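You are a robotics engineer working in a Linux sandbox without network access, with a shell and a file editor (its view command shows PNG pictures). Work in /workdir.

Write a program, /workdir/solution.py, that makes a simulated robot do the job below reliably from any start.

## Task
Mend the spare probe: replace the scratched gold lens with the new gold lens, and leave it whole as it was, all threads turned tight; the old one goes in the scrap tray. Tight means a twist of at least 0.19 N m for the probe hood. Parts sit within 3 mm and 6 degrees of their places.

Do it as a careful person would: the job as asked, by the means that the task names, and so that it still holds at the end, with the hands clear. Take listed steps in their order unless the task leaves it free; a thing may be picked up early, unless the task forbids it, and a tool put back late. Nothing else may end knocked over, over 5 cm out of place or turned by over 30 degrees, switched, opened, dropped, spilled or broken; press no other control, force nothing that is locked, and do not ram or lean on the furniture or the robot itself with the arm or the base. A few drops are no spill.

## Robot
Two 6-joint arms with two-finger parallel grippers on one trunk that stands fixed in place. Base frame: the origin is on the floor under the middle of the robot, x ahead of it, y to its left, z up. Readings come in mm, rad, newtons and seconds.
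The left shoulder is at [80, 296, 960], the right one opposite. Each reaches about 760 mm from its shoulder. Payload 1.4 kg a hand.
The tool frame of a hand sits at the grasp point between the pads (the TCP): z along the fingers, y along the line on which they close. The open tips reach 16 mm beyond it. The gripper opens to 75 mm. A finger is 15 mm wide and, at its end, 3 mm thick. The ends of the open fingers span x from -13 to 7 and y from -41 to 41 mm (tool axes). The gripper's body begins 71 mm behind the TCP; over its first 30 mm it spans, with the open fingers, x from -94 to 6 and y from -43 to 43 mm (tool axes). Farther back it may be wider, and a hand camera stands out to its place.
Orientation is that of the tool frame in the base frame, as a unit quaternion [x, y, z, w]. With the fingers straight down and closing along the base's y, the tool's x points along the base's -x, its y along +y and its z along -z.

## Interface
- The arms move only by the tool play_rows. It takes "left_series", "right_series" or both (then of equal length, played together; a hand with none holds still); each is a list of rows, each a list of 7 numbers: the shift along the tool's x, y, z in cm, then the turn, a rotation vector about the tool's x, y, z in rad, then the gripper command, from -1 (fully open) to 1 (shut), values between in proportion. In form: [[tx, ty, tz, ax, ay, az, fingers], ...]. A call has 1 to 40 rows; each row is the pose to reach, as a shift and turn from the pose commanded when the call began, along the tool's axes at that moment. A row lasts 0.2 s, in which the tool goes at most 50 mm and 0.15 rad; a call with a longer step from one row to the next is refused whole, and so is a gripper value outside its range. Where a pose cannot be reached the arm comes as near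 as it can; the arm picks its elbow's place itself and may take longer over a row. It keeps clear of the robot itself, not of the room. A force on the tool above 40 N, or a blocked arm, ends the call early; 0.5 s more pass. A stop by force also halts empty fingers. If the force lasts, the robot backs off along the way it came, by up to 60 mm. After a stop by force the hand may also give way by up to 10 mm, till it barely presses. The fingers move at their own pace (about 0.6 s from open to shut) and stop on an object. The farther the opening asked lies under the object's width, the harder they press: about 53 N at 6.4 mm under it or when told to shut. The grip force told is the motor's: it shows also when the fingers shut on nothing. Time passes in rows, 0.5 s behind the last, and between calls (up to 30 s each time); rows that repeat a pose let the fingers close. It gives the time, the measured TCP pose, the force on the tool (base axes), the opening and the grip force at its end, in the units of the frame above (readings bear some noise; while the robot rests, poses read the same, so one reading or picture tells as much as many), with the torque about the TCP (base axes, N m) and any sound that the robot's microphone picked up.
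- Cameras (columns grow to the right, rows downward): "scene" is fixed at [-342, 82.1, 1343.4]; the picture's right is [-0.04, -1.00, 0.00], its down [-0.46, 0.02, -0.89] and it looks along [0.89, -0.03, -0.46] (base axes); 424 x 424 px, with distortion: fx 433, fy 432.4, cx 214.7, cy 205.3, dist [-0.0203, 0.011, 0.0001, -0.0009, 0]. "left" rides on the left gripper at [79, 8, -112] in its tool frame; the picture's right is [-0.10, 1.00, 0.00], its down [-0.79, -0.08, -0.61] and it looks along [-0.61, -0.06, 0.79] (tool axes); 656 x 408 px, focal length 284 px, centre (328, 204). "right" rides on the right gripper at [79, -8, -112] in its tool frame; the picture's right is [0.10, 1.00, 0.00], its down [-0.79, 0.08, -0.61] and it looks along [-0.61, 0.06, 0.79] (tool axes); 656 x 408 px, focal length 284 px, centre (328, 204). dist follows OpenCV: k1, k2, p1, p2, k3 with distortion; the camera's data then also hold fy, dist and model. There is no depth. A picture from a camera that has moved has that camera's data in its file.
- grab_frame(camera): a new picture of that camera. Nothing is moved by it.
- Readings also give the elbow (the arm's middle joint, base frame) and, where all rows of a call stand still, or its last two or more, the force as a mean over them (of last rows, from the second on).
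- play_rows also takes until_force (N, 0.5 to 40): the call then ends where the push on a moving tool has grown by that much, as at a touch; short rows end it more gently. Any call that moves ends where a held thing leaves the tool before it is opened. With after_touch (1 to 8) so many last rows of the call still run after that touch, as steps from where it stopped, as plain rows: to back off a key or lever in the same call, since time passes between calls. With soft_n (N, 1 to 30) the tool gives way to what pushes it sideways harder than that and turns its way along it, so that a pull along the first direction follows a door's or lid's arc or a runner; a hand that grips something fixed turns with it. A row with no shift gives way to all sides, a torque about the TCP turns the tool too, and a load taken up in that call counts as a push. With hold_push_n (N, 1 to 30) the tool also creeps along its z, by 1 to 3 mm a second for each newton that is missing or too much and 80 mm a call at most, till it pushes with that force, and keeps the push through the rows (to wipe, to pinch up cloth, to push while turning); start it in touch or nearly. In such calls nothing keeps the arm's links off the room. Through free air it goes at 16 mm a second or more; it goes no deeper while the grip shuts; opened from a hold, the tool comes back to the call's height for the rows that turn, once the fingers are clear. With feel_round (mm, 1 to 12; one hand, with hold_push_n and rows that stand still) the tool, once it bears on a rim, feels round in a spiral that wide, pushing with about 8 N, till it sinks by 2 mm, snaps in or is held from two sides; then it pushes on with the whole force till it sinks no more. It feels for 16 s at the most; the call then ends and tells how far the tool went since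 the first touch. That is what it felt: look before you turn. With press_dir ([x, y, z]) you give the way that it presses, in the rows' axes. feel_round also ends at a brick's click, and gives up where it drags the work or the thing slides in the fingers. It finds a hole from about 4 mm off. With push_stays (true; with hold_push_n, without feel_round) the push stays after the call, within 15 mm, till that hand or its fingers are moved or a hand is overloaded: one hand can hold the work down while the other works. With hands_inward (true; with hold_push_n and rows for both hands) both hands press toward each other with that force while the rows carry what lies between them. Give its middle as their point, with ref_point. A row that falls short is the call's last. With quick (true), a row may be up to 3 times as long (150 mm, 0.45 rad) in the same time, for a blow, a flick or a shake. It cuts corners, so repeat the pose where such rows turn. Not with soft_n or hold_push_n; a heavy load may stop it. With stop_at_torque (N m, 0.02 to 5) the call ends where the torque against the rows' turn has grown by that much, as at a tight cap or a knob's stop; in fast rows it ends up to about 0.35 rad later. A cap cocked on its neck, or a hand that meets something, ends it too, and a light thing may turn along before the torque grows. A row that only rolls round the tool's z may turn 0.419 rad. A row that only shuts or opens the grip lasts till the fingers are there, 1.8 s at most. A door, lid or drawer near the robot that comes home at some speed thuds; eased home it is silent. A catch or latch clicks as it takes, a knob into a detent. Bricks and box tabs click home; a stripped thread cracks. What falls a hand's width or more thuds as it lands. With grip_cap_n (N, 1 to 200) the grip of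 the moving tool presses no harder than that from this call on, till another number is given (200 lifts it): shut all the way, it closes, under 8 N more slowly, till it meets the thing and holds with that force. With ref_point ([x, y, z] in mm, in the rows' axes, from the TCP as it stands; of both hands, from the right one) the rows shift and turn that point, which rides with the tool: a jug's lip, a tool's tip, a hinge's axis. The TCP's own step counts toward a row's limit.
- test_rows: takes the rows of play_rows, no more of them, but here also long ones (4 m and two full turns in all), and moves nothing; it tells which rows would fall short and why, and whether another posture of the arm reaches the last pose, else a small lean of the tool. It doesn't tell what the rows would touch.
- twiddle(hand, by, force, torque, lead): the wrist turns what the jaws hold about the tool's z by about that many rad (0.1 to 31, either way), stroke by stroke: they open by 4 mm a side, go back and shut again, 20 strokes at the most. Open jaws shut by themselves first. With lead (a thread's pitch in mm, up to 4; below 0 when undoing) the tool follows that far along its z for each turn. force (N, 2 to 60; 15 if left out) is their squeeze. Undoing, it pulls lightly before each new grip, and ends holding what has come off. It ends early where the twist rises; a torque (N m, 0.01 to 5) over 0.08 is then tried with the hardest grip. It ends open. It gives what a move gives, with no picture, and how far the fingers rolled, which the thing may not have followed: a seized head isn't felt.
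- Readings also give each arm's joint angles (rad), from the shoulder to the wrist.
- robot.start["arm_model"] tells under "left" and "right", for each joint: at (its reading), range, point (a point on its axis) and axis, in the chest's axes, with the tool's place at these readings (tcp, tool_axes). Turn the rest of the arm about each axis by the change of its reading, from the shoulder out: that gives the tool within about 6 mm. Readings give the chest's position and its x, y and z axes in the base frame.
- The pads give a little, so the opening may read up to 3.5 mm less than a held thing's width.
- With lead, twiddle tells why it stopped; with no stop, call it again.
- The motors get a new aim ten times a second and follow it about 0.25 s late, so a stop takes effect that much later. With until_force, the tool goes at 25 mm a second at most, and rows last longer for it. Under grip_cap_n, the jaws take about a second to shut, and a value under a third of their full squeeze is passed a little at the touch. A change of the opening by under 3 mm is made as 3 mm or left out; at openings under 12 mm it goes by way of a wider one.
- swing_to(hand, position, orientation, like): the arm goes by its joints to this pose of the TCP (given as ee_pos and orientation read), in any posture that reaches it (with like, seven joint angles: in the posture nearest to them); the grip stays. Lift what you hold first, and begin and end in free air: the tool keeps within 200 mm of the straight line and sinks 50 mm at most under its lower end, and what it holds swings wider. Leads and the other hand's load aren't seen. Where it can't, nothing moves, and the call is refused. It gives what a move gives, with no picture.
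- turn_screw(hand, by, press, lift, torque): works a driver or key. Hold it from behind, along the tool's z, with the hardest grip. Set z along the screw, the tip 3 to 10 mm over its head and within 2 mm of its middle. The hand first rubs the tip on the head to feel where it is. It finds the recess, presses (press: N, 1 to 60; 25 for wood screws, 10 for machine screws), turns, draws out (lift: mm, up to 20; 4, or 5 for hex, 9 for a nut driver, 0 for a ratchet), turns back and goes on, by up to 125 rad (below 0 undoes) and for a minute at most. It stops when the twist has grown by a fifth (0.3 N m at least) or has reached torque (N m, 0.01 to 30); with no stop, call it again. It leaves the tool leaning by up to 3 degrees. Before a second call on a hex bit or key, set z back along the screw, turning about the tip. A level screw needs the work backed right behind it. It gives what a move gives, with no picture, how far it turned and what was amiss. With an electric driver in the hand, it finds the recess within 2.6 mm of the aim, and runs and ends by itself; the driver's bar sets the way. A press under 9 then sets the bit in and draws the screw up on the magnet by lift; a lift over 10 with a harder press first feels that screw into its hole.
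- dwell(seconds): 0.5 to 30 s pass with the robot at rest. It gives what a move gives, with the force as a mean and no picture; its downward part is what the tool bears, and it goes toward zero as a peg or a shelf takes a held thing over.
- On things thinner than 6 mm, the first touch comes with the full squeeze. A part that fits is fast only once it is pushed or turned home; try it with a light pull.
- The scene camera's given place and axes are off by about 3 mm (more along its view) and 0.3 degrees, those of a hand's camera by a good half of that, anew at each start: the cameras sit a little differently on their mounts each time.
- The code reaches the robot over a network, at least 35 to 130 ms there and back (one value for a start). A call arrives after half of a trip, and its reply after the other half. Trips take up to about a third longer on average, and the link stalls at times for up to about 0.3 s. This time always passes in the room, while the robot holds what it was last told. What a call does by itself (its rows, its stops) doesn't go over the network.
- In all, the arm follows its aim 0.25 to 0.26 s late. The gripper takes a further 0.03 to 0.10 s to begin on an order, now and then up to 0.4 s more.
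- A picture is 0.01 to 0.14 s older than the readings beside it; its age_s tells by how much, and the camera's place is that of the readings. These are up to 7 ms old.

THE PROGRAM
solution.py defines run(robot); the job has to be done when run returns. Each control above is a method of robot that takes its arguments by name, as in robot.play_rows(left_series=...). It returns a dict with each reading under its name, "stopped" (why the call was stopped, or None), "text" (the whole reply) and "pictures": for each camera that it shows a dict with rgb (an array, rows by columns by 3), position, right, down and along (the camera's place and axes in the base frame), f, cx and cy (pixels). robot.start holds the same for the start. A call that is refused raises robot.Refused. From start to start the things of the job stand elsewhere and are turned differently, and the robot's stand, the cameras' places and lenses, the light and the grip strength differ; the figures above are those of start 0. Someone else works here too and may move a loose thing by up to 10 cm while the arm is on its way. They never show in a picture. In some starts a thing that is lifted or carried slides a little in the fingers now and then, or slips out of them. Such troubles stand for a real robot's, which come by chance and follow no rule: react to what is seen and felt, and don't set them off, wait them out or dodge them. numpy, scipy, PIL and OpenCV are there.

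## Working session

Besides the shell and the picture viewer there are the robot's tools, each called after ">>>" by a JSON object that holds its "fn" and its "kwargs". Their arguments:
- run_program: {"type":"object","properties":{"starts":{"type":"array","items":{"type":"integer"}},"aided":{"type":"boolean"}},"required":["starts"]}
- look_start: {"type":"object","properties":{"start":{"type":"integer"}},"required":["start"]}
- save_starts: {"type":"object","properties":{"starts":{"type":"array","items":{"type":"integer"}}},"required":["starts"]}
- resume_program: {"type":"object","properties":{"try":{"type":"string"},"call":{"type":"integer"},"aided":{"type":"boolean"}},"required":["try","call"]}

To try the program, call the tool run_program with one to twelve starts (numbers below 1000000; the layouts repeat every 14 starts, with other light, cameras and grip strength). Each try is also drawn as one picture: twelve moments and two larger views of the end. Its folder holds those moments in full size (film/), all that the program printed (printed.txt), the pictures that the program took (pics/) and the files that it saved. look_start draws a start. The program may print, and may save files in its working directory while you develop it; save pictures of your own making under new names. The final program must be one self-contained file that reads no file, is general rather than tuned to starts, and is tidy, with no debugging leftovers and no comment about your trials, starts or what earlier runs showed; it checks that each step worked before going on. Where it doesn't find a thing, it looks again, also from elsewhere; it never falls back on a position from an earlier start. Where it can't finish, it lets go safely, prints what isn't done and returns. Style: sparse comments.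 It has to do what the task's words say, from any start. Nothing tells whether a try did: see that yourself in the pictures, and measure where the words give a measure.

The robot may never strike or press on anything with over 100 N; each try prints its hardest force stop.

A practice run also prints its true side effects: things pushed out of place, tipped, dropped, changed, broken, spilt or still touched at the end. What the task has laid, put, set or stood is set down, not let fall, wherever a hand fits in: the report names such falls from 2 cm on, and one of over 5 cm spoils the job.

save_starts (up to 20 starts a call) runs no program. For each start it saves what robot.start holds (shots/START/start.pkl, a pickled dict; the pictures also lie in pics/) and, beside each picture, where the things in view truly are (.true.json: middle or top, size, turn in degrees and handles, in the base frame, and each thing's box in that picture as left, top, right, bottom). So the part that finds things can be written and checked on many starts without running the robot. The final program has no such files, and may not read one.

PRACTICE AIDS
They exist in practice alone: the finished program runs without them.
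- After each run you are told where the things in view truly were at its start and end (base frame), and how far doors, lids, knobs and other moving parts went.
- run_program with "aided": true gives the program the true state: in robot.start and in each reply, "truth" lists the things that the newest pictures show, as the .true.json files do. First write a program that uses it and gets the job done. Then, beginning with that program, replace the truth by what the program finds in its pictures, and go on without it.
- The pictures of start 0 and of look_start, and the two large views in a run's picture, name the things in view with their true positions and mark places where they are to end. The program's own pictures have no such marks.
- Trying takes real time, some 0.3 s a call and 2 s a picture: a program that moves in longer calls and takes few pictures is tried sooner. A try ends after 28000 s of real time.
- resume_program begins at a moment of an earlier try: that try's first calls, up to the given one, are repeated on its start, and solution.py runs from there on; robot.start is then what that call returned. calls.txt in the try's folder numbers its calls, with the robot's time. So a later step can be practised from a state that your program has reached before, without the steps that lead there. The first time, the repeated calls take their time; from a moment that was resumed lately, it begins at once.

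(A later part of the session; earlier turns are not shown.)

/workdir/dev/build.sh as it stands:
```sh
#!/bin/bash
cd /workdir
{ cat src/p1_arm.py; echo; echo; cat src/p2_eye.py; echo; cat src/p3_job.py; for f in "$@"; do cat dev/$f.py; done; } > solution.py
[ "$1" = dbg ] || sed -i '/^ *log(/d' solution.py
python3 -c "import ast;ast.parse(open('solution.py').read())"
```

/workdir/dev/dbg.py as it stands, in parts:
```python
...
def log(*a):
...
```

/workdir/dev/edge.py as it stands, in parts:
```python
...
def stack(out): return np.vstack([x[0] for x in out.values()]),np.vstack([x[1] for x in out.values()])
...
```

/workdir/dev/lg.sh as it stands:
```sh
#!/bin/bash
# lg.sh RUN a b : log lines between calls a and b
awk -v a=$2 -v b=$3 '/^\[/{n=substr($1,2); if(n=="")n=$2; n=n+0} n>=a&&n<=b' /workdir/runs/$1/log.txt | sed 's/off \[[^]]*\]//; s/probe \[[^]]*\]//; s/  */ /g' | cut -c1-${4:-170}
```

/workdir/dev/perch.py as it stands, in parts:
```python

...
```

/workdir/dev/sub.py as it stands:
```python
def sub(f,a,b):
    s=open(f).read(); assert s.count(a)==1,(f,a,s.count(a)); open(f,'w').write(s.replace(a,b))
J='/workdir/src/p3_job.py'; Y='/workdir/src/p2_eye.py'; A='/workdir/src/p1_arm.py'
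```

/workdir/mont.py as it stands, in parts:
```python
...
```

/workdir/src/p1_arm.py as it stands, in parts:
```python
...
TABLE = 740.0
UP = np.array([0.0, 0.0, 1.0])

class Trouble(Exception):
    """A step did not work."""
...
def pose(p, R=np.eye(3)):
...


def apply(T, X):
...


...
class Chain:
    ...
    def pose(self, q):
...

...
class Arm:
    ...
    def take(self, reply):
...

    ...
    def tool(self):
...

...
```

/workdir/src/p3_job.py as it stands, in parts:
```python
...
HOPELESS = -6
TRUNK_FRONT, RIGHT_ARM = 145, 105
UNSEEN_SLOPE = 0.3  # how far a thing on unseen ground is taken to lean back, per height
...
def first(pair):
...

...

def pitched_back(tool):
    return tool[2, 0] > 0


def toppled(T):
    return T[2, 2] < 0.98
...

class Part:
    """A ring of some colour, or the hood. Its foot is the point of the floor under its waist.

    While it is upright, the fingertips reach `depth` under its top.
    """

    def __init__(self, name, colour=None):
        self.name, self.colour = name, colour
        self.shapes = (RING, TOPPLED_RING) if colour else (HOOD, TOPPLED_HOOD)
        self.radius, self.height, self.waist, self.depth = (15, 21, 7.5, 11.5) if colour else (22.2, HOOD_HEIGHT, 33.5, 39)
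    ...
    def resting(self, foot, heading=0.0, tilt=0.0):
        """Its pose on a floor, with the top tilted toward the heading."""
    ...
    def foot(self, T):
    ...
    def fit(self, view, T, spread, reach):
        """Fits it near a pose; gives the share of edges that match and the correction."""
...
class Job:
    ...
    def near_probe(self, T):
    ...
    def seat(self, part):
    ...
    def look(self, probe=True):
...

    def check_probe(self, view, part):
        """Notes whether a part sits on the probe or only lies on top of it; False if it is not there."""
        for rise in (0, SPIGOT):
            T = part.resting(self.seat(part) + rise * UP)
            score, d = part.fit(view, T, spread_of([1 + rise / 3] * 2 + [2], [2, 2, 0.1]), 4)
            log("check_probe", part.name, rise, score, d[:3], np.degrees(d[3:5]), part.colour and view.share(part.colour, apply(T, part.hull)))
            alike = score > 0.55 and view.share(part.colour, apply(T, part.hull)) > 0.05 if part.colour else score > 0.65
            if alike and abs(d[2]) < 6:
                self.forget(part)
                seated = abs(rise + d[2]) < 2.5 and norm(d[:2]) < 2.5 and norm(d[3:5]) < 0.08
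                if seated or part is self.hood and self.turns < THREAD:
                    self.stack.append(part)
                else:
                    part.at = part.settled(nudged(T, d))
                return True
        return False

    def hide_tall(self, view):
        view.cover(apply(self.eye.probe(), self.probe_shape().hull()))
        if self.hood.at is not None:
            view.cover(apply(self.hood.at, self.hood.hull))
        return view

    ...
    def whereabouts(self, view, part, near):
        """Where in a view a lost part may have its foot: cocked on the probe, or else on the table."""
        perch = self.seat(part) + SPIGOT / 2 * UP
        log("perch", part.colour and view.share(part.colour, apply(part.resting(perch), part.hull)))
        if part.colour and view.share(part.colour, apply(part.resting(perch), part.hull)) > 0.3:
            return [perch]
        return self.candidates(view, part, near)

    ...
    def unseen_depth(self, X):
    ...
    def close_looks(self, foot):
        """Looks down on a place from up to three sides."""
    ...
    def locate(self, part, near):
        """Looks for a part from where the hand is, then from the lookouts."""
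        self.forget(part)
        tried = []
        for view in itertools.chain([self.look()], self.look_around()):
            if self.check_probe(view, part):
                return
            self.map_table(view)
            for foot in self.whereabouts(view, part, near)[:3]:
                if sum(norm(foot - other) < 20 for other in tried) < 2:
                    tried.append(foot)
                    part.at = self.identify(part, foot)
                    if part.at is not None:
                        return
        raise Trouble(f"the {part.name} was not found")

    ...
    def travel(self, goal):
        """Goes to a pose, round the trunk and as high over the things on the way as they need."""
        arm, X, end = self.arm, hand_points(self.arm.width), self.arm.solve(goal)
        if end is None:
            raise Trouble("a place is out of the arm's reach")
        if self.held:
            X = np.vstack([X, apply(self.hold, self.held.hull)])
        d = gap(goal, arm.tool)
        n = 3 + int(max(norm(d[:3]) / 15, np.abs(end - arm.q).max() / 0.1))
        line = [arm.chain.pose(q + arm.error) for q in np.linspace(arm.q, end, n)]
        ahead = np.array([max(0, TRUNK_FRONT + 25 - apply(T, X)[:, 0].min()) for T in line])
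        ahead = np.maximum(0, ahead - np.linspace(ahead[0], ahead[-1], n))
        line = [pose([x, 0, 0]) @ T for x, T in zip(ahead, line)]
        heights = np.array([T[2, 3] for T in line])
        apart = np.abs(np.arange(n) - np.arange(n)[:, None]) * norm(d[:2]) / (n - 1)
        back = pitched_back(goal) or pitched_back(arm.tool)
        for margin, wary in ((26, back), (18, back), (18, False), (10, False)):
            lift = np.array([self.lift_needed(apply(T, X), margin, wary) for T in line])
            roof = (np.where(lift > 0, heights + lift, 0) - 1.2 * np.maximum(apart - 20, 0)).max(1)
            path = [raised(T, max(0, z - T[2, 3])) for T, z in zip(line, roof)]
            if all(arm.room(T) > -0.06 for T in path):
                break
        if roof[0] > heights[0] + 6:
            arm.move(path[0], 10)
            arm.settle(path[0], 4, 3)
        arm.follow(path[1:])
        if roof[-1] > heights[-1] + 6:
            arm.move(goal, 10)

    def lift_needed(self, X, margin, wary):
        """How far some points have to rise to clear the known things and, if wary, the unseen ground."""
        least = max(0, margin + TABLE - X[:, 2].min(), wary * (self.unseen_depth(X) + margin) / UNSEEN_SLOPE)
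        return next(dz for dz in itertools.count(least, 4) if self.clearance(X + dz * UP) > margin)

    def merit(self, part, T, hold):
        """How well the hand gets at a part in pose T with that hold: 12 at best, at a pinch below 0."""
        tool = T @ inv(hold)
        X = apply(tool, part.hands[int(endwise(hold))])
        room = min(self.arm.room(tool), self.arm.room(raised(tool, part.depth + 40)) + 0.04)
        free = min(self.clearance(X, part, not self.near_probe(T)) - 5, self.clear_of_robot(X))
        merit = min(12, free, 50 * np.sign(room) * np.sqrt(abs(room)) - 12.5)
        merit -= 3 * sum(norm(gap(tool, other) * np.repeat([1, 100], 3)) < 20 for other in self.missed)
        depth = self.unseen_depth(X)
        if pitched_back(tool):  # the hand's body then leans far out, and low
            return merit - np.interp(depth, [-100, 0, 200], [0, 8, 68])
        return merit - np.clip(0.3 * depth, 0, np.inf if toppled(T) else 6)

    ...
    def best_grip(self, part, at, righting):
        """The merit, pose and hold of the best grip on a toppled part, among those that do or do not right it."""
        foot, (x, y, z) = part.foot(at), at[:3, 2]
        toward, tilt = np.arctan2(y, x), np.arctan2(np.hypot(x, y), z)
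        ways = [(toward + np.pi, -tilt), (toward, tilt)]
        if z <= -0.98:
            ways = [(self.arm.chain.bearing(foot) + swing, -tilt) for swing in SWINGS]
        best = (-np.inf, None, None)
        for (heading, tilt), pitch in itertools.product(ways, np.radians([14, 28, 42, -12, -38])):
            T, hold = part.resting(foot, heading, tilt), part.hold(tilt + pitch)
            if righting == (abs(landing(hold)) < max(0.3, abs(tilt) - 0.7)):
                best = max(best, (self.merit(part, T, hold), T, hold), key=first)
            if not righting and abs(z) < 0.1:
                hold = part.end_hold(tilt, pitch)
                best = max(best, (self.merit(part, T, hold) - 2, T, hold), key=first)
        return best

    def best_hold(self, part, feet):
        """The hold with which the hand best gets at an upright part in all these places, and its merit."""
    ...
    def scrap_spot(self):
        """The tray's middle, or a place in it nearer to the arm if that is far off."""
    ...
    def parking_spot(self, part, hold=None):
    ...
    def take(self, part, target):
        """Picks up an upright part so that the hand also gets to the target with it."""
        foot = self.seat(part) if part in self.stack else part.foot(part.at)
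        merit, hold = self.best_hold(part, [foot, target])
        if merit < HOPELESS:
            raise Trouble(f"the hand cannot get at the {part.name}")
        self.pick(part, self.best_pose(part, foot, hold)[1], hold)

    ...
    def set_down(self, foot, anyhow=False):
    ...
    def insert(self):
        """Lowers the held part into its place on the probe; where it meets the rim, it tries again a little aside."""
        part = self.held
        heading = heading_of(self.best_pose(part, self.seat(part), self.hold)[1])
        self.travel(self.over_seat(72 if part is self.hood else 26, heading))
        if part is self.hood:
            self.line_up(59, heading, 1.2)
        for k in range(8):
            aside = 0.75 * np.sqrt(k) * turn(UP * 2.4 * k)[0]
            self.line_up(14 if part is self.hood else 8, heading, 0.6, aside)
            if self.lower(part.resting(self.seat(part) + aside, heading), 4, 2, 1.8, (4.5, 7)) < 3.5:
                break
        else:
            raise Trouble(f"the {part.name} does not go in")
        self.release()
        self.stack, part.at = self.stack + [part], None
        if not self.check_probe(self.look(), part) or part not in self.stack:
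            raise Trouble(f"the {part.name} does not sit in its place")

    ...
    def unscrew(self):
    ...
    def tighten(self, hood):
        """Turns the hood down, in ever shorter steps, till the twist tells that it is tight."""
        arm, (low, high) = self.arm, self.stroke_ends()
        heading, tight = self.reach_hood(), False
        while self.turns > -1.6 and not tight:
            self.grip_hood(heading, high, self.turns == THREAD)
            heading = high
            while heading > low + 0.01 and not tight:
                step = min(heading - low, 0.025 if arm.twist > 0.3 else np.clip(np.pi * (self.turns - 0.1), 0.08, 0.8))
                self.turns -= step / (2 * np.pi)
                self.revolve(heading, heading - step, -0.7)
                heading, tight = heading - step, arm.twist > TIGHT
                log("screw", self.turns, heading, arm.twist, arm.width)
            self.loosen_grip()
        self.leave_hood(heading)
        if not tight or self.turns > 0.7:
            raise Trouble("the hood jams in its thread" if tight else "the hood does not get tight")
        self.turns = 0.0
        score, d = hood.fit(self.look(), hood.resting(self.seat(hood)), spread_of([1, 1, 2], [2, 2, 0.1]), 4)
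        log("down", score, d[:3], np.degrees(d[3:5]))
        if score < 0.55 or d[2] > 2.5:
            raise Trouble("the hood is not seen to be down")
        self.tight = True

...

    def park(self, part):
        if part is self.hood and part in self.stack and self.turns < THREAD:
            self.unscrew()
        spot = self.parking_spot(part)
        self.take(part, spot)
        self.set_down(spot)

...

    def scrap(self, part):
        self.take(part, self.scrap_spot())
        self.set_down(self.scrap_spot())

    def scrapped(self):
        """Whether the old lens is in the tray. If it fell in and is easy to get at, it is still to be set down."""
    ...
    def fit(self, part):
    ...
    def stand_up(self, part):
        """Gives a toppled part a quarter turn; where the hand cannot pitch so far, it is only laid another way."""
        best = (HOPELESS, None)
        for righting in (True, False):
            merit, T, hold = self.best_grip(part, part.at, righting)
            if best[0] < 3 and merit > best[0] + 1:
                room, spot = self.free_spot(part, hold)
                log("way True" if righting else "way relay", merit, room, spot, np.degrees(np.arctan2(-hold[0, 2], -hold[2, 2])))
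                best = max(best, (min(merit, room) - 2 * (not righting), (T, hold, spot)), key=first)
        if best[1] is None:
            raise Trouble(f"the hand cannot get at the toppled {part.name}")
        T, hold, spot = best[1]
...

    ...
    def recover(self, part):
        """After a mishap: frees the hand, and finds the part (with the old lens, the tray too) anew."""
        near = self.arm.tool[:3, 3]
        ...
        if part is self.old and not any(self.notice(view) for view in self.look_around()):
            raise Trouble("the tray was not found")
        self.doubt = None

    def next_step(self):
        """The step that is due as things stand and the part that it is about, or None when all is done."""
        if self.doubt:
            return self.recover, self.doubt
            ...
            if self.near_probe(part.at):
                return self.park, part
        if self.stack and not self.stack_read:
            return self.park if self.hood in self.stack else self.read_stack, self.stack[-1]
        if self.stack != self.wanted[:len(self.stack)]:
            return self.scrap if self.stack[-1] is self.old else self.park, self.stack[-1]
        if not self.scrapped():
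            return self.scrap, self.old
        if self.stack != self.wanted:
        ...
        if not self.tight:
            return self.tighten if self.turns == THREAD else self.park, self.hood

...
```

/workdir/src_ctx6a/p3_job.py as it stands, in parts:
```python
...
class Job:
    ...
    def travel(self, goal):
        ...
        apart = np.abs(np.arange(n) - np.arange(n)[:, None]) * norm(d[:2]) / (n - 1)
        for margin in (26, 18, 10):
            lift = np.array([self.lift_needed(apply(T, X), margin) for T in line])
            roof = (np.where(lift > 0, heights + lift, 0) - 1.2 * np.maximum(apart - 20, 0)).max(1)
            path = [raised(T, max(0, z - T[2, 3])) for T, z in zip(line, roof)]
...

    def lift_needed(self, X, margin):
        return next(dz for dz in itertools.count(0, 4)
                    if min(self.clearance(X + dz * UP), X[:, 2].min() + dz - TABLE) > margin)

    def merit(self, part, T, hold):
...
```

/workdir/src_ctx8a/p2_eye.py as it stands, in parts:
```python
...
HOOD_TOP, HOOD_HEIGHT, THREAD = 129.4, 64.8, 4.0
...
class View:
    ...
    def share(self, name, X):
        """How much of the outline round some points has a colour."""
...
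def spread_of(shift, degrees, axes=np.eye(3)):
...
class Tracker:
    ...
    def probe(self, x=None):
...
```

View /workdir/runs/049_start320/film.png

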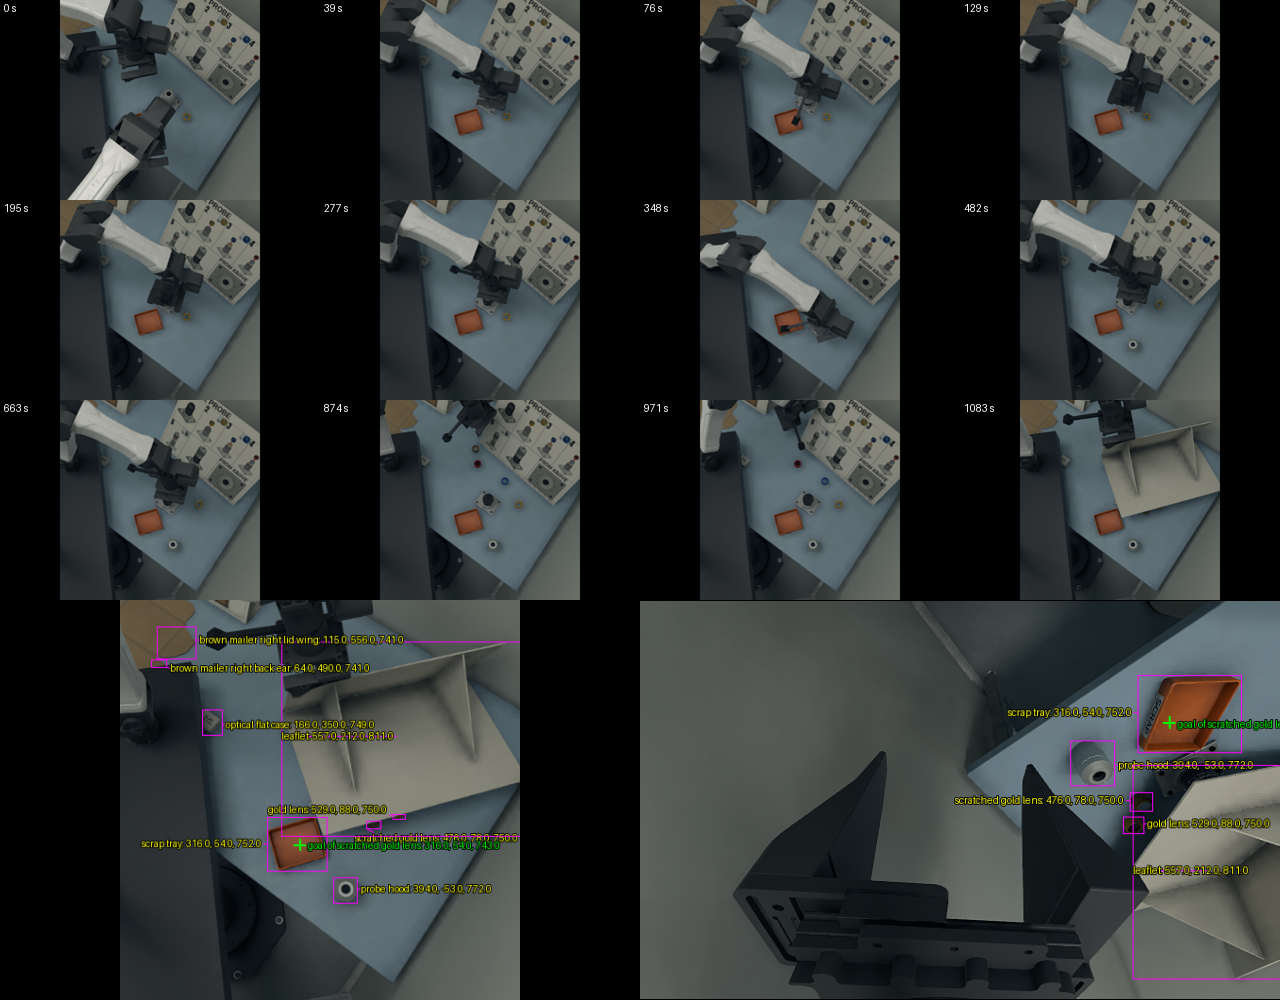

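```bash
cd /workdir; dev/lg.sh 049_start321 130 230 200 | sed 's/array//g; s/np.float64//g' | grep -v "\] perch 0.0\|tray\|refit [bnr]" | cut -c1-170 | head -60; echo; dev/lg.sh 049_start322 126 182 200 | sed 's/array//g; s/np.float64//g' | grep -v "\] perch 0.0\|tray\|refit [bnr]" | cut -c1-170 | head -60
```

```text
[ 130 300.4] look 13 ['0.87', '0.87', '0.81'] held [ -1.5 0.5 198. ] lean [0.3 0. ] hold [-13.4 -0.1 -17.8] 19.8 
 T probe hood: [511.0, 89.0, 906.0] z[873.0, 938.0] tilt 0 yaw 139.0 
 T blue lens: [513.0, 88.0, 834.0] z[824.0, 845.0] tilt 0 yaw -45.0 
 T scratched gold lens: [513.0, 88.0, 819.0] z[809.0, 830.0] tilt 0 yaw -45.0
[ 131 302.2] DROP hood [ -0.8 5.9 199. ]
[ 133 305.3] PRINT Mishap: DEV drop.
[ 133 305.3] >> let_go
[ 136 310.1] >> locate hood [502.5 94.7 919. ]
[ 137 310.1] look 14 ['0.32'] 
 T probe hood: [387.0, 85.0, 761.0] z[734.0, 788.0] tilt 90 yaw -158.0 
 T gold lens: [454.0, 214.0, 750.0] z[740.0, 761.0] tilt 0 yaw 174.0
[ 137 310.1] check_probe hood 0 0.33 [0.6 0.1 1.1] [-0.8 2.9] None
[ 137 310.1] check_probe hood 6.0 0.32 [-0.2 0.5 -1.6] [-0. -0.8] None
[ 137 310.1] perch None
[ 137 310.1] cands hood [630.8 118.1 740. ]
[ 141 317.1] look 15 ['0.30'] 
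[ 141 317.1] perch None
[ 141 317.1] cands hood [ 569.6 -165.3 740. ]
[ 141 317.1] identified hood [630.8 118.1 740. ] None
[ 144 323.6] look 16 ['0.52'] 
[ 144 323.6] check_probe hood 0 0.35 [-0.2 -0.3 0.5] [-0.3 -0.2] None
[ 144 323.6] check_probe hood 6.0 0.36 [-7. 1.7 -3.4] [0.7 0.9] None
[ 144 323.6] perch None
[ 144 323.6] cands hood [606.2 157.5 740. ] [378.3 88.5 740. ] [749.5 -8.8 740. ] [417.8 435. 740. ]
[ 147 329.7] look 17 ['0.35'] 
[ 147 329.7] perch None
[ 147 329.7] cands hood [595. 7.1 743. ] [741.6 7.2 740. ]
[ 147 329.7] identified hood [606.2 157.5 740. ] None
[ 153 340.3] look 18 ['0.58'] 
[ 153 340.3] perch None
[ 153 340.3] cands hood [379.3 85.6 740. ] [611. 118.9 740. ]
[ 155 344.2] look 19 ['0.63'] 
 T scratched gold lens: [397.0, 61.0, 759.0] z[738.0, 780.0] tilt 88 yaw -156.0
[ 155 344.2] perch None
[ 155 344.2] cands hood [374.6 75.2 740. ] [541.8 -5.4 740. ] [542.8 191.4 740. ] [413.6 403.9 740. ] [760. -33.7 740. ]
[ 157 350.6] look 20 ['0.65'] 
[ 157 350.6] perch None
[ 157 350.6] cands hood [388.3 87.6 740. ] [339.9 -54.6 740. ] [ 460.5 -127.9 740. ]
[ 157 350.6] evidence 20.58 [371. 112.2 759.7] [-0.4 0.9 0. ]
[ 157 350.6] evidence 0.02 [363. 66.6 802.5] [-0.4 0. 0.9]
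[ 157 350.6] identified hood [378.3 88.5 740. ] None
[ 158 367.5] identified hood [749.5 -8.8 740. ] None
[ 160 372.0] look 21 ['0.50'] 
[ 160 372.0] check_probe hood 0 0.47 [1.4 2.7 1.3] [2.4 0.4] None
[ 160 372.0] check_probe hood 6.0 0.47 [-1.5 5.1 -1.8] [2. 0.2] None
[ 160 372.0] perch None
[ 160 372.0] cands hood [381.1 87.4 740. ] [306.1 0.1 740. ]
[ 163 377.3] look 22 ['0.59'] 
[ 163 377.3] perch None
[ 163 377.3] cands hood [378.9 85.7 740. ] [609.9 119.4 740. ]
[ 165 381.3] look 23 ['0.66'] 
[ 165 381.3] perch None
[ 165 381.3] cands hood [376.6 75.1 740. ] [541.8 -7.1 740. ] [544.6 189.6 740. ] [415.5 399.3 740. ] [767. -34.6 740. ] [394.9 504.8 740. ]
[ 167 387.6] look 24 ['0.62'] 
[ 167 387.6] perch None
[ 167 387.6] cands hood [389.2 87.4 740. ] [343.5 -53.6 740. ] [554. -1.8 740. ] [ 461.9 -128.5 740. ]
[ 167 387.6] evidence 42.29 [371.3 111.9 759.2] [-0.4 0.9 0. ]
[ 167 387.6] identified hood [381.1 87.4 740. ] (([371.3, 111.9, 759.2]), ([-0.4, 0.9, 0. ]))
[ 167 387.6] >> stand_up hood
[ 167 387.6] spot hood ((6.694199073937239), ([360., 76., 740.]))

[ 126 290.0] look 13 ['0.95', '0.95', '0.88'] held [ -0.3 0.2 200.1] lean [ 0.2 -0. ] hold [-11.8 0.1 -19.2] 15.9 
 T probe hood: [442.0, 159.0, 907.0] z[874.0, 939.0] tilt 0 yaw 142.0 
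 T blue lens: [442.0, 159.0, 834.0] z[824.0, 845.0] tilt 0 yaw -45.0 
 T scratched gold lens: [442.0, 159.0, 819.0] z[809.0, 830.0] tilt 0 yaw -45.0
[ 127 292.0] DROP hood [ 10.1 0.9 197.9]
[ 129 295.1] PRINT Mishap: DEV drop.
[ 129 295.1] >> let_go
[ 132 299.5] >> locate hood [455.2 162.3 916.6]
[ 133 299.5] look 14 ['0.84'] 
 T probe hood: [545.0, 154.0, 772.0] z[740.0, 805.0] tilt 180 yaw 45.0 
 T blue lens: [441.0, 159.0, 834.0] z[824.0, 845.0] tilt 0 yaw -45.0
[ 133 299.5] check_probe hood 0 0.0 [-2.8 1.6 -5.2] [-2.6 -4.8] None
[ 133 299.5] check_probe hood 6.0 0.26 [-3.3 0.3 -3.8] [-0.7 -3.5] None
[ 133 299.5] perch None
[ 133 299.5] cands hood [552.6 154.7 740. ]
[ 137 305.9] look 15 ['0.76'] 
[ 137 305.9] perch None
[ 137 305.9] cands hood [551.9 156.6 740. ] [536.5 209.2 740. ] [494.6 30.9 743. ]
[ 139 309.7] look 16 ['1.00'] 
[ 139 309.7] perch None
[ 139 309.7] cands hood [551.6 153.5 740. ]
[ 141 314.4] look 17 ['0.77'] 
[ 141 314.4] perch None
[ 141 314.4] cands hood [551.5 158.1 740. ]
[ 141 314.4] evidence 46.43 [553.4 155.3 737.8] [ 0. 0. -1.]
[ 141 314.4] identified hood [552.6 154.7 740. ] (([553.4, 155.3, 737.8]), ([ 0., 0., -1.]))
[ 141 314.4] >> stand_up hood
[ 141 314.4] spot hood ((6.694199073937239), ([324., 88., 740.]))
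[ 141 314.4] way True 5.67 6.69 [324. 88. 740.] -138.0
[ 145 332.5] look 18 [] 
[ 145 332.5] refit hood 0.74 col [553.4 155.3 737.8] (([551.9, 152.8, 742.5]), ([-0., -0., -1.]))
[ 148 336.9] look 19 [] 
[ 148 336.9] refit hood 0.6 col [551.9 152.8 742.5] (([552.2, 153.6, 740.1]), ([-0., -0., -1.]))
[ 155 346.8] look 20 [] 
[ 155 346.8] refit hood 0.6 col [552.2 153.6 740.1] (([551.7, 152.3, 741.3]), ([-0., -0., -1.]))
[ 162 357.3] look 21 ['0.69', '0.69'] held [103.5 -6.7 23.4] lean [-0.4 0.1] hold [23.8 0.1 41.4] -137.8 
 T probe hood: [545.0, 154.0, 793.0] z[760.0, 825.0] tilt 180 yaw 45.0
[ 162 357.3] >> set_down [324. 88. 740.] False
[ 168 373.2] look 22 ['0.75', '0.75'] held [-109. -47.1 57.8] lean [27.3 49.2] hold [23.8 0.2 41.3] -137.9 
 T probe hood: [319.0, 87.0, 799.0] z[766.0, 832.0] tilt 100 yaw 180.0
[ 175 385.2] lowered [1.5 1.2 3.4]
[ 175 385.2] >> release
[ 179 390.0] look 23 [] 
 T probe hood: [336.0, 78.0, 762.0] z[735.0, 789.0] tilt 90 yaw 151.0
[ 179 390.0] refit hood 0.4 col [342.1 118.6 762. ] None
[ 179 390.0] PRINT Mishap: the hood is not as it was put.
[ 179 390.0] >> let_go
[ 182 394.8] >> locate hood [323.2 75. 844.8]
```

```bash
cd /workdir; dev/lg.sh 049_start322 437 510 200 | sed 's/array//g; s/np.float64//g' | grep -v "check_probe\|\] perch 0.0\|tray\|refit [bnr]\|refit hood\|look" | cut -c1-170 | head -50; echo; dev/lg.sh 049_start323 440 460 200 | sed 's/array//g; s/np.float64//g' | cut -c1-170; dev/lg.sh 049_start327 320 360 200 | sed 's/array//g; s/np.float64//g' | grep -v check_probe| cut -c1-170
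```

```text
[ 437 805.8] DROP scratched lens [ 4. 4.6 113.2]
[ 439 808.9] PRINT Mishap: DEV drop.
[ 439 808.9] >> let_go
[ 442 813.6] >> locate scratched lens [448.3 166.5 859.1]
 T scratched gold lens: [443.0, 160.0, 823.0] z[807.0, 840.0] tilt 27 yaw -46.0
[ 443 813.6] perch 0.46
[ 446 816.7] perch 0.46
[ 448 820.5] perch 0.45
[ 450 826.7] perch 0.53
[ 450 826.7] evidence 6.2 [448.2 166.8 820.5] [-1. -0.2 0. ]
[ 450 826.7] evidence 40.1 [447.2 158.1 833.5] [-0.3 -0.3 0.9]
[ 450 826.7] identified scratched lens [449.4 160.4 811.7] (([447.2, 158.1, 833.5]), ([-0.3, -0.3, 0.9]))
[ 453 843.3] >> stand_up scratched lens
[ 453 843.3] spot scratched lens ((9.111431115693295), ([240., 292., 740.]))
[ 453 843.3] way True 12.0 9.11 [240. 292. 740.] -12.72
[ 456 849.7] refit scratched lens 0.69 col 0.44 [447.2 158.1 833.5] (([447. , 157.6, 833.1]), ([-0.3, -0.4, 0.8]))
[ 460 854.9] refit scratched lens 0.8 col 0.19 [447. 157.6 833.1] (([447.3, 157.7, 832.6]), ([-0.3, -0.4, 0.9]))
[ 465 861.6] refit scratched lens 0.73 col 0.17 [447.3 157.7 832.6] (([447. , 157.3, 832.8]), ([-0.3, -0.4, 0.9]))
 T scratched gold lens: [442.0, 160.0, 848.0] z[831.0, 865.0] tilt 27 yaw -47.0
[ 478 881.3] >> set_down [240. 292. 740.] False
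 T scratched gold lens: [235.0, 290.0, 786.0] z[775.0, 797.0] tilt 1 yaw -130.0
[ 490 902.7] lowered [ 0.1 -0.2 0.2]
[ 490 902.7] >> release
 T scratched gold lens: [235.0, 290.0, 750.0] z[740.0, 761.0] tilt 0 yaw -130.0
[ 494 906.7] refit scratched lens 0.69 col 0.33 [239.4 292.5 761. ] (([239.5, 292.1, 760.4]), ([0., 0., 1.]))
[ 494 906.7] >> take scratched lens [460.9 32.8 743. ]
[ 494 906.7] pitch scratched lens -14.48 28.0
[ 494 906.7] PRINT Mishap: the hand cannot get at the scratched lens.
[ 494 906.7] >> let_go
[ 497 912.2] >> locate scratched lens [239.5 292.1 760.4]
[ 498 912.2] cands scratched lens [240.2 292.6 740. ]
[ 500 915.6] STOP play_rows None | t: 915.6 left_ee_pos: [235.1, 292.8, 845.2] left_orientation: [0.045, 0.999, 0.009, 0.02] left_ft_force: [3.2, -1.7, 0.0] left_ft_torqu
[ 501 915.6] cands scratched lens [241.4 292. 740. ]
[ 503 919.4] cands scratched lens [243.9 294.2 740. ]
[ 505 925.2] cands scratched lens [243.5 289.8 740. ]
[ 505 925.2] evidence 47.32 [242.9 292.5 760.4] [0. 0. 1.]
[ 505 925.2] identified scratched lens [240.2 292.6 740. ] (([242.9, 292.5, 760.4]), ([0., 0., 1.]))
[ 508 934.8] >> take scratched lens [461. 31.7 743. ]
[ 508 934.8] pitch scratched lens -7.15 28.0
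[ 508 934.8] PRINT Mishap: the hand cannot get at the scratched lens.
[ 508 934.8] >> let_go

[ 441 819.5] look 70 ['0.62', '0.62'] held [-88.9 175. 51.9] lean [-0. -0.5] hold [-0.5 -0.3 8.3] -29.6 
 T scratched gold lens: [427.0, 337.0, 784.0] z[772.0, 796.0] tilt 4 yaw 71.0
[ 441 819.5] tray 0.0 False
[ 441 819.5] refit red ring 0.73 col 0.58 [435.7 244. 758.8] (([434.1, 240.2, 760.1]), ([0., 0., 1.]))
[ 450 834.6] lowered [ 0.3 -0.6 -2.8]
[ 450 834.6] >> release
[ 454 838.8] look 71 [] 
 T scratched gold lens: [427.0, 335.0, 750.0] z[740.0, 761.0] tilt 0 yaw 71.0
[ 454 838.8] refit scratched lens 0.53 col 0.41 [433.2 339.4 761. ] None
[ 454 838.8] PRINT Mishap: the scratched lens is not as it was put.
[ 454 838.8] >> let_go
[ 457 843.7] >> locate scratched lens [438. 345.2 801. ]
[ 458 843.7] look 72 ['0.91'] 
[ 458 843.7] check_probe scratched lens 0 0.0 [0. 0. 0.] [0. 0.] 0.0
[ 458 843.7] check_probe scratched lens 6.0 0.0 [0. 0. 0.] [0. 0.] 0.0
[ 458 843.7] perch 0.0
[ 458 843.7] cands scratched lens [434.9 340.9 740. ]
[ 320 578.6] DROP blue ring [ 4.5 -1. 130.4]
[ 322 581.6] PRINT Mishap: DEV drop.
[ 322 581.6] >> let_go
[ 325 586.1] >> locate blue ring [494.4 123. 877.5]
[ 326 586.1] look 40 ['0.54'] 
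 T blue lens: [478.0, 123.0, 839.0] z[821.0, 857.0] tilt 38 yaw -38.0 
 T scratched gold lens: [477.0, 124.0, 819.0] z[809.0, 830.0] tilt 0 yaw -44.0
[ 326 586.1] spot blue ring ((12.0), ([516., 256., 740.]))
[ 326 586.1] >> take blue ring [516. 256. 740.]
[ 326 586.1] pitch blue ring 12.0 16.0
[ 329 590.2] look 41 ['0.68'] 
[ 333 595.3] look 42 ['0.63'] 
[ 344 611.0] look 43 ['0.61'] 
[ 356 628.7] look 44 ['0.39', '0.43', '0.38', '0.47', '0.84'] held [ -0.2 -0.8 127.5] lean [0.2 0.2] hold [-3.7 -0. 6.5] 15.7 
 T blue lens: [478.0, 122.0, 861.0] z[843.0, 880.0] tilt 37 yaw -38.0 
 T scratched gold lens: [477.0, 123.0, 819.0] z[809.0, 830.0] tilt 0 yaw -44.0
[ 356 628.7] PRINT Mishap: the blue ring is not seen in the fingers.
[ 356 628.7] >> let_go
[ 358 632.1] spot blue ring ((12.0), ([516., 256., 740.]))
[ 358 632.1] >> set_down [516. 256. 740.] True
```

```bash
cd /workdir; dev/lg.sh 049_start327 326 326 200 | sed 's/array//g; s/np.float64//g' | cut -c1-170; echo; for s in 320 322 323 324 325 326 327; do echo "== $s"; grep -A14 "DROP [bhrs]" runs/049_start$s/log.txt | sed 's/array//g; s/np.float64//g; s/  */ /g' | awk '/DROP/{print; n=$4; next} /check_probe/{print} /^ T/ && (index($0,"hood")&&n=="hood" || index($0,n)) {print}' | cut -c1-110; done
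```

```text
[ 326 586.1] look 40 ['0.54'] 
 T blue lens: [478.0, 123.0, 839.0] z[821.0, 857.0] tilt 38 yaw -38.0 
 T scratched gold lens: [477.0, 124.0, 819.0] z[809.0, 830.0] tilt 0 yaw -44.0
[ 326 586.1] check_probe blue ring 0 0.68 [ 0.2 1.4 -0.1] [-0.9 -3.4] 0.61
[ 326 586.1] spot blue ring ((12.0), ([516., 256., 740.]))
[ 326 586.1] >> take blue ring [516. 256. 740.]
[ 326 586.1] pitch blue ring 12.0 16.0

== 320
[ 128 286.8] DROP hood [ -2.1 -12.6 199. ]
[ 134 294.3] check_probe hood 0 0.28 [-1.4 1. -6.7] [-2.5 -0.4] None
[ 134 294.3] check_probe hood 6.0 0.27 [-4.3 2.3 -1.6] [-2.5 -3.4] None
[ 260 517.2] DROP red ring [ 3.6 6.1 145.7]
[ 266 524.7] check_probe red ring 0 0.42 [-0.7 0.5 4.2] [1.5 2.1] 0.74
[ 266 524.7] check_probe red ring 6.0 0.44 [-1.8 1.6 0.9] [0.3 1.9] 0.74
[ 339 651.8] DROP blue ring [ -6.4 3.4 127.8]
[ 345 659.4] check_probe blue ring 0 0.0 [-5. 2. 2.4] [-0.9 -0.4] 0.67
[ 345 659.4] check_probe blue ring 6.0 0.9 [-7. 3.2 0.1] [0.1 0.3] 0.55
[ 412 754.4] DROP scratched lens [ -2.3 -2.4 111.9]
[ 418 761.9] check_probe scratched lens 0 0.4 [ 0.5 -1.8 1.5] [-1.1 -1.2] 0.62
[ 418 761.9] check_probe scratched lens 6.0 0.36 [-0.3 -1.8 -3.2] [ 0.4 -0.7] 0.61
== 322
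[ 127 292.0] DROP hood [ 10.1 0.9 197.9]
[ 133 299.5] check_probe hood 0 0.0 [-2.8 1.6 -5.2] [-2.6 -4.8] None
[ 133 299.5] check_probe hood 6.0 0.26 [-3.3 0.3 -3.8] [-0.7 -3.5] None
[ 290 568.9] DROP red ring [ 1.1 1.4 144.3]
[ 296 576.6] check_probe red ring 0 0.85 [ 0.9 -0.1 -0.6] [-0.8 -0.1] 0.64
[ 357 669.7] DROP blue ring [ 1.7 7.3 128.3]
[ 363 677.6] check_probe blue ring 0 0.41 [1.6 0.4 2. ] [1.6 0.1] 0.81
[ 363 677.6] check_probe blue ring 6.0 0.45 [ 0.6 1.9 -1.5] [-0.4 1.2] 0.79
[ 437 805.8] DROP scratched lens [ 4. 4.6 113.2]
[ 443 813.6] check_probe scratched lens 0 0.49 [1.7 0.9 3.8] [1.4 1. ] 0.46
[ 443 813.6] check_probe scratched lens 6.0 0.5 [ 1. 1.1 -1. ] [1.8 1.6] 0.45
== 323
[ 127 294.0] DROP hood [-12.9 -3.1 197.4]
[ 133 301.9] check_probe hood 0 0.31 [-0.9 0.4 -3.2] [-1.4 -1.2] None
[ 133 301.9] check_probe hood 6.0 0.27 [-4.3 0.9 -4.3] [-1.3 -2.8] None
[ 136 307.1] check_probe hood 0 0.0 [ -3.4 -1.2 -11.6] [0.7 1.1] None
[ 136 307.1] check_probe hood 6.0 0.25 [-0.6 -2.1 0.8] [-2.2 -7.3] None
[ 233 471.4] DROP red ring [ 2.9 -3.2 142.1]
[ 239 479.2] check_probe red ring 0 0.54 [-0.5 -0.2 -0.2] [-0.4 -3.3] 0.58
[ 239 479.2] check_probe red ring 6.0 0.67 [-3.8 1.2 0.6] [-1.5 -5.4] 0.65
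[ 308 586.6] DROP blue ring [ 11. -1.8 132. ]
[ 314 594.4] check_probe blue ring 0 0.31 [ 0. 0.1 -0.3] [-0.2 0.1] 0.41
[ 314 594.4] check_probe blue ring 6.0 0.35 [-1. -1. 1.1] [-0.2 -2.1] 0.46
[ 392 723.9] DROP scratched lens [ 2.9 -2.8 113.1]
[ 398 731.7] check_probe scratched lens 0 0.45 [-0.7 0.1 0.3] [-0.9 -0.5] 0.3
[ 398 731.7] check_probe scratched lens 6.0 0.42 [ 2.9 -1.6 -4.5] [ 0.3 -1.7] 0.37
== 324
[ 143 316.2] DROP hood [-14.5 -3.6 195.3]
[ 149 323.9] check_probe hood 0 0.29 [-1.2 0.2 -3.5] [-0.1 -2.3] None
[ 149 323.9] check_probe hood 6.0 0.26 [-4.7 0.9 -4.1] [-0.5 -3.5] None
[ 152 328.5] check_probe hood 0 0.0 [-2.1 0.2 -7.1] [-1. 3.2] None
[ 152 328.5] check_probe hood 6.0 0.43 [ 0.2 4.2 -0.2] [-0.3 2.1] None
[ 265 520.9] DROP red ring [ -7.3 -1.2 139.3]
[ 271 528.7] check_probe red ring 0 0.5 [0.6 0.2 0.3] [-0.3 0.9] 0.75
[ 271 528.7] check_probe red ring 6.0 0.44 [-0.2 0.4 -4.2] [-0.2 1.2] 0.72
[ 346 656.3] DROP blue ring [ -4. -0.2 126. ]
[ 352 664.2] check_probe blue ring 0 0.88 [ 0.2 -0. -0.8] [-0.4 -1.2] 0.74
[ 426 775.5] DROP scratched lens [ -5.6 -0. 110.5]
[ 432 783.4] check_probe scratched lens 0 0.44 [ 0.8 -0.2 2.4] [ 0.5 -0.4] 0.68
[ 432 783.4] check_probe scratched lens 6.0 0.44 [ 0.3 -0.1 -2.6] [ 0.7 -0. ] 0.63
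== 325
[ 137 302.9] DROP hood [ -0.5 7.7 199.7]
[ 143 310.3] check_probe hood 0 0.88 [-0.2 0.3 -1.1] [0.1 0.3] None
[ 220 425.9] DROP red ring [ 4.1 0.4 143.3]
[ 226 433.5] check_probe red ring 0 0.88 [ 0.2 0.1 -0.7] [-1. -0.5] 0.71
[ 296 537.7] DROP blue ring [ -1.1 4.5 125.6]
[ 302 545.4] check_probe blue ring 0 0.53 [ 0.6 -0.5 0. ] [ 0.6 -0. ] 0.88
[ 302 545.4] check_probe blue ring 6.0 0.5 [-0.1 -0.2 -4.5] [1.1 0.2] 0.83
[ 373 666.6] DROP scratched lens [ 1.1 0.6 112.9]
[ 379 674.4] check_probe scratched lens 0 0.84 [0.1 0.5 0.6] [-0.5 1.2] 0.49
== 326
[ 123 278.9] DROP hood [ 1.6 -2.7 198.9]
[ 129 286.4] check_probe hood 0 0.93 [-0.5 0.2 -0.6] [0.1 0.1] None
[ 219 420.0] DROP red ring [ -1.3 2.1 146.1]
[ 225 427.9] check_probe red ring 0 0.92 [ 0.8 0.1 -1.1] [-0.9 -0.7] 0.68
[ 290 522.4] DROP blue ring [ -3.3 3.8 126.5]
[ 296 530.3] check_probe blue ring 0 0.38 [ 0.6 -0.1 -0.1] [ 2.6 -0.5] 0.9
[ 296 530.3] check_probe blue ring 6.0 0.45 [ 0.2 -0.4 -3.1] [ 2.4 -1.3] 0.84
[ 369 652.0] DROP scratched lens [ -0.8 1.1 110.8]
[ 375 659.7] check_probe scratched lens 0 0.85 [ 0.4 0.6 -0.2] [-0.1 0.5] 0.53
== 327
[ 140 302.6] DROP hood [ 1.7 -5.2 199.3]
[ 146 310.0] check_probe hood 0 0.95 [ 0.6 -0.9 -0.1] [ 0.2 -0.2] None
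[ 234 439.3] DROP red ring [ -6.3 3.9 139.4]
[ 240 447.3] check_probe red ring 0 0.35 [ 0.8 -0.8 -1.8] [-1.4 -0.1] 0.8
[ 240 447.3] check_probe red ring 6.0 0.4 [ 0.9 -0.2 -3.9] [-2.2 1.4] 0.77
[ 320 578.6] DROP blue ring [ 4.5 -1. 130.4]
[ 326 586.1] check_probe blue ring 0 0.68 [ 0.2 1.4 -0.1] [-0.9 -3.4] 0.61
[ 406 710.5] DROP scratched lens [ 0.9 9.5 110.2]
[ 412 718.2] check_probe scratched lens 0 0.34 [-0.3 1.4 0.1] [-0.2 0.5] 0.69
[ 412 718.2] check_probe scratched lens 6.0 0.32 [-0.4 3.3 -2.6] [-0.4 -0.3] 0.68
```

```bash
cd /workdir; cat runs/03[1-9]*/log.txt runs/04[0-2]*/log.txt | grep -B4 "check_probe" | grep -v "^--" | awk '/>> release/{r=1} /locate/{r=0} /check_probe/{ if(r) print; r=0}' | sed 's/.*check_probe //; s/  */ /g' | awk '{n=$1; for(i=1;i<=NF;i++) if($i=="0"){print n, $(i+1); break}}' | sort -k1,1 -k2,2n | awk '{a[$1]=a[$1]" "$2} END{for(k in a) print k, a[k]}'; python3 dev/mont.py runs/049_start327/v0326.jpg -c 1 -s 0.8 -g 1
```

```text
new  0.71 0.72 0.79 0.8 0.8 0.82 0.84 0.85 0.85 0.86 0.86 0.87 0.87 0.87 0.87 0.89 0.89 0.89 0.91 0.92 0.92 0.92 0.94 0.95 0.95 0.95 0.96 0.96 0.97 0.97 0.98 0.98
red  0.71 0.84 0.84 0.84 0.85 0.85 0.87 0.87 0.88 0.88 0.88 0.88 0.88 0.88 0.88 0.88 0.89 0.89 0.9 0.9 0.91 0.91 0.91 0.92 0.92 0.92 0.92 0.92 0.93 0.93
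hood  0.76 0.78 0.79 0.8 0.8 0.81 0.81 0.83 0.83 0.84 0.84 0.84 0.85 0.85 0.85 0.85 0.85 0.86 0.86 0.86 0.87 0.87 0.87 0.88 0.88 0.88 0.88 0.89 0.89 0.89 0.9 0.93
blue  0.65 0.73 0.76 0.78 0.78 0.81 0.82 0.82 0.84 0.84 0.84 0.85 0.85 0.85 0.85 0.85 0.87 0.87 0.88 0.9 0.91 0.91 0.91 0.92 0.92 0.92 0.92 0.92 0.93 0.93 0.94 0.94
```

View /workdir/view/m.png

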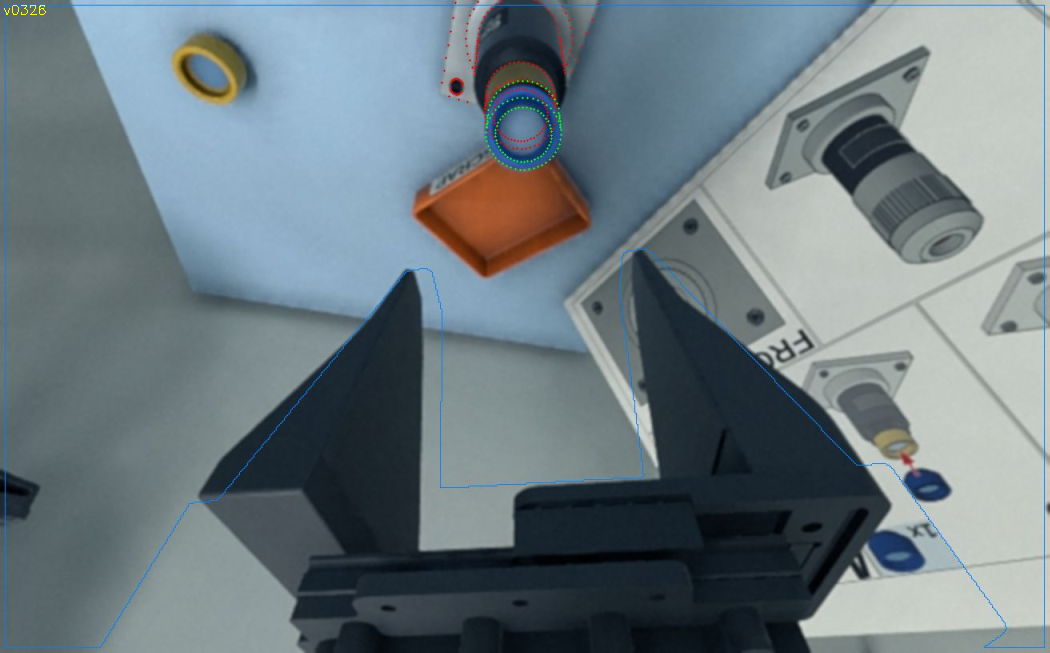

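```bash
cd /workdir; cat runs/03[1-9]*/log.txt runs/04[0-2]*/log.txt | grep "\] down" | sed 's/.*down //; s/  */ /g' | sort -n | head -5;  cat runs/03[1-9]*/log.txt runs/04[0-2]*/log.txt | grep "\] down" | sed 's/.*down //; s/[][]/ /g' | awk '{for(i=2;i<=6;i++){v=$i<0?-$i:$i; if(v>m[i])m[i]=v}} END{print m[2],m[3],m[4],m[5],m[6]}'
python3 - <<'E'
exec(open('dev/sub.py').read())
s=open(J).read()
a=s.index('    def check_probe'); b=s.index('    def hide_tall')
s=s[:a]+'''    def sits(self, view, part, within=2.5):
        """Whether a view shows a part in its place on the probe."""
        T = part.resting(self.seat(part))
        score, d = part.fit(view, T, spread_of([1, 1, 2], [2, 2, 0.1]), 4)
        log("sits", part.name, score, d[:3], np.degrees(d[3:5]), part.colour and view.share(part.colour, apply(T, part.hull)))
        alike = score > 0.55 and view.share(part.colour, apply(T, part.hull)) > 0.05 if part.colour else score > 0.62
        return alike and np.abs(d[:3]).max() < within and norm(d[3:5]) < 0.08

'''+s[b:]
open(J,'w').write(s)
sub(J,'''            if self.check_probe(view, part):
                return
''','''            if part is self.hood and self.sits(view, part, 6):
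                return self.stack.append(part)
''')
sub(J,'''        if not self.check_probe(self.look(), part) or part not in self.stack:''','''        if not self.sits(self.look(), part):''')
sub(J,'''        score, d = hood.fit(self.look(), hood.resting(self.seat(hood)), spread_of([1, 1, 2], [2, 2, 0.1]), 4)
        log("down", score, d[:3], np.degrees(d[3:5]))
        if score < 0.55 or d[2] > 2.5:
''','''        if not self.sits(self.look(), hood):
''')
sub(J,'''may have its foot: cocked on the probe, or else on the table.''','''may have its foot: on top of the probe, or else on the table.''')
# travel
sub(J,'''class Part:
''','''def bent(line, X, depth, way):
    """A line of poses, shifted along a way till the points X get no deeper into something than at its ends."""
    limits = np.linspace(*(max(-25, depth(apply(T, X))) + 0.1 for T in (line[0], line[-1])), len(line))
    shifts = [next((d for d in range(0, 240, 4) if depth(apply(T, X) + d * way) < limit), 0) for T, limit in zip(line, limits)]
    log("bent", way[0], shifts) if max(shifts) > 0 else None
    return [pose(d * way) @ T for d, T in zip(shifts, line)]


class Part:
''')
sub(J,'''        ahead = np.array([max(0, TRUNK_FRONT + 25 - apply(T, X)[:, 0].min()) for T in line])
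        ahead = np.maximum(0, ahead - np.linspace(ahead[0], ahead[-1], n))
        line = [pose([x, 0, 0]) @ T for x, T in zip(ahead, line)]
''','''        line = bent(bent(line, X, self.unseen_depth, -AHEAD), X, lambda X: TRUNK_FRONT - X[:, 0].min(), AHEAD)
''')
sub(A,'UP = np.array([0.0, 0.0, 1.0])','AHEAD, UP = np.array([[1.0, 0.0, 0.0], [0.0, 0.0, 1.0]])')
sub(J,'''        back = pitched_back(goal) or pitched_back(arm.tool)
        for margin, wary in ((26, back), (18, back), (18, False), (10, False)):
            lift = np.array([self.lift_needed(apply(T, X), margin, wary) for T in line])
''','''        for margin in (26, 18, 10):
            lift = np.array([self.lift_needed(apply(T, X), margin) for T in line])
''')
sub(J,'''    def lift_needed(self, X, margin, wary):
        """How far some points have to rise to clear the known things and, if wary, the unseen ground."""
        least = max(0, margin + TABLE - X[:, 2].min(), wary * (self.unseen_depth(X) + margin) / UNSEEN_SLOPE)
''','''    def lift_needed(self, X, margin):
        """How far some points have to rise to clear the table and the things on it."""
        least = max(0, margin + TABLE - X[:, 2].min())
''')
sub(J,'Goes to a pose, round the trunk and as high over the things on the way as they need.','Goes to a pose, round the trunk and the unseen ground, and as high over the things on the way as they need.')
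sub(J,'''def pitched_back(tool):
    return tool[2, 0] > 0


''','')
sub(J,"        if pitched_back(tool):  # the hand's body then leans far out, and low","        if tool[2, 0] > 0:  # pitched back, the hand's body leans far out, and low")
# relay
sub(J,'        if z <= -0.98:','        if abs(z) >= 0.98:')
sub(J,'the best grip on a toppled part, among those that do or do not right it','the best grip on a loose part, among those that do or do not right it')
sub(J,'''        """Picks up an upright part so that the hand also gets to the target with it."""
''','''        """Picks up an upright part so that the hand also gets to the target with it, if need be from a better place."""
        if part.at is not None and first(self.best_hold(part, [part.foot(part.at), target])) < HOPELESS:
            self.stand_up(part)
''')
sub(J,'''        """Gives a toppled part a quarter turn; where the hand cannot pitch so far, it is only laid another way."""''','''        """Moves a part to a free place, and rights it by up to a quarter turn or else lays it so that it can be righted."""''')
sub(J,'the hand cannot get at the toppled {part.name}','the hand cannot get at the {part.name}')
sub(J,'''    def park(self, part):
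        if part is self.hood and part in self.stack and self.turns < THREAD:
            self.unscrew()
        spot = self.parking_spot(part)
''','''    def put_away(self, part):
        if part is self.hood and part in self.stack and self.turns < THREAD:
            self.unscrew()
        spot = self.scrap_spot() if part is self.old else self.parking_spot(part)
''')
sub(J,'''    def scrap(self, part):
        self.take(part, self.scrap_spot())
        self.set_down(self.scrap_spot())

''','')
sub(J,'return self.park, part','return self.put_away, part')
sub(J,'return self.park if self.hood in self.stack','return self.put_away if self.hood in self.stack')
sub(J,'return self.scrap if self.stack[-1] is self.old else self.park, self.stack[-1]','return self.put_away, self.stack[-1]')
sub(J,'return self.scrap, self.old','return self.put_away, self.old')
sub(J,'else self.park, self.hood','else self.put_away, self.hood')
sub(J,'''        """After a mishap: frees the hand, and finds the part (with the old lens, the tray too) anew."""''','''        """After a mishap: frees the hand, finds the part anew, and checks that it has knocked nothing off the probe."""''')
sub(J,'''            raise Trouble("the tray was not found")
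        self.doubt = None
''','''            raise Trouble("the tray was not found")
        top, seated = self.stack[-1] if self.stack else None, []
        if top and part.at is not None and not self.near_probe(part.at):
            seated = [self.sits(view, top) for view in self.close_looks(self.seat(top))]
        self.doubt = top if sum(seated) < len(seated) / 2 else None
''')
E
grep -n "check_probe\|self.park\b\|self.scrap\b\|pitched_back" src/*.py dev/{dbg,drop,perch,dropnear}.py; sed -i 's/DROPS, STOP_AT_FIT, RANGE = .*/DROPS, STOP_AT_FIT, RANGE = ("red ring", "blue ring", "scratched lens", "hood"), True, (2, 18)/' dev/perch.py; dev/build.sh dbg perch
```

```text
0.76 [ 0.1 0.4 -0.5] [-0.5 0. ]
0.77 [ 0.1 0.2 -0.2] [-0.3 0. ]
0.77 [ 0.3 0.4 -0.5] [-0.3 0.2]
0.79 [ 0.1 0.1 -0.2] [-0.2 0.3]
0.8 [-0.1 -0.1 -0.2] [ 0.1 -0.1]
0.4 0.4 0.5 0.5 0.3
```

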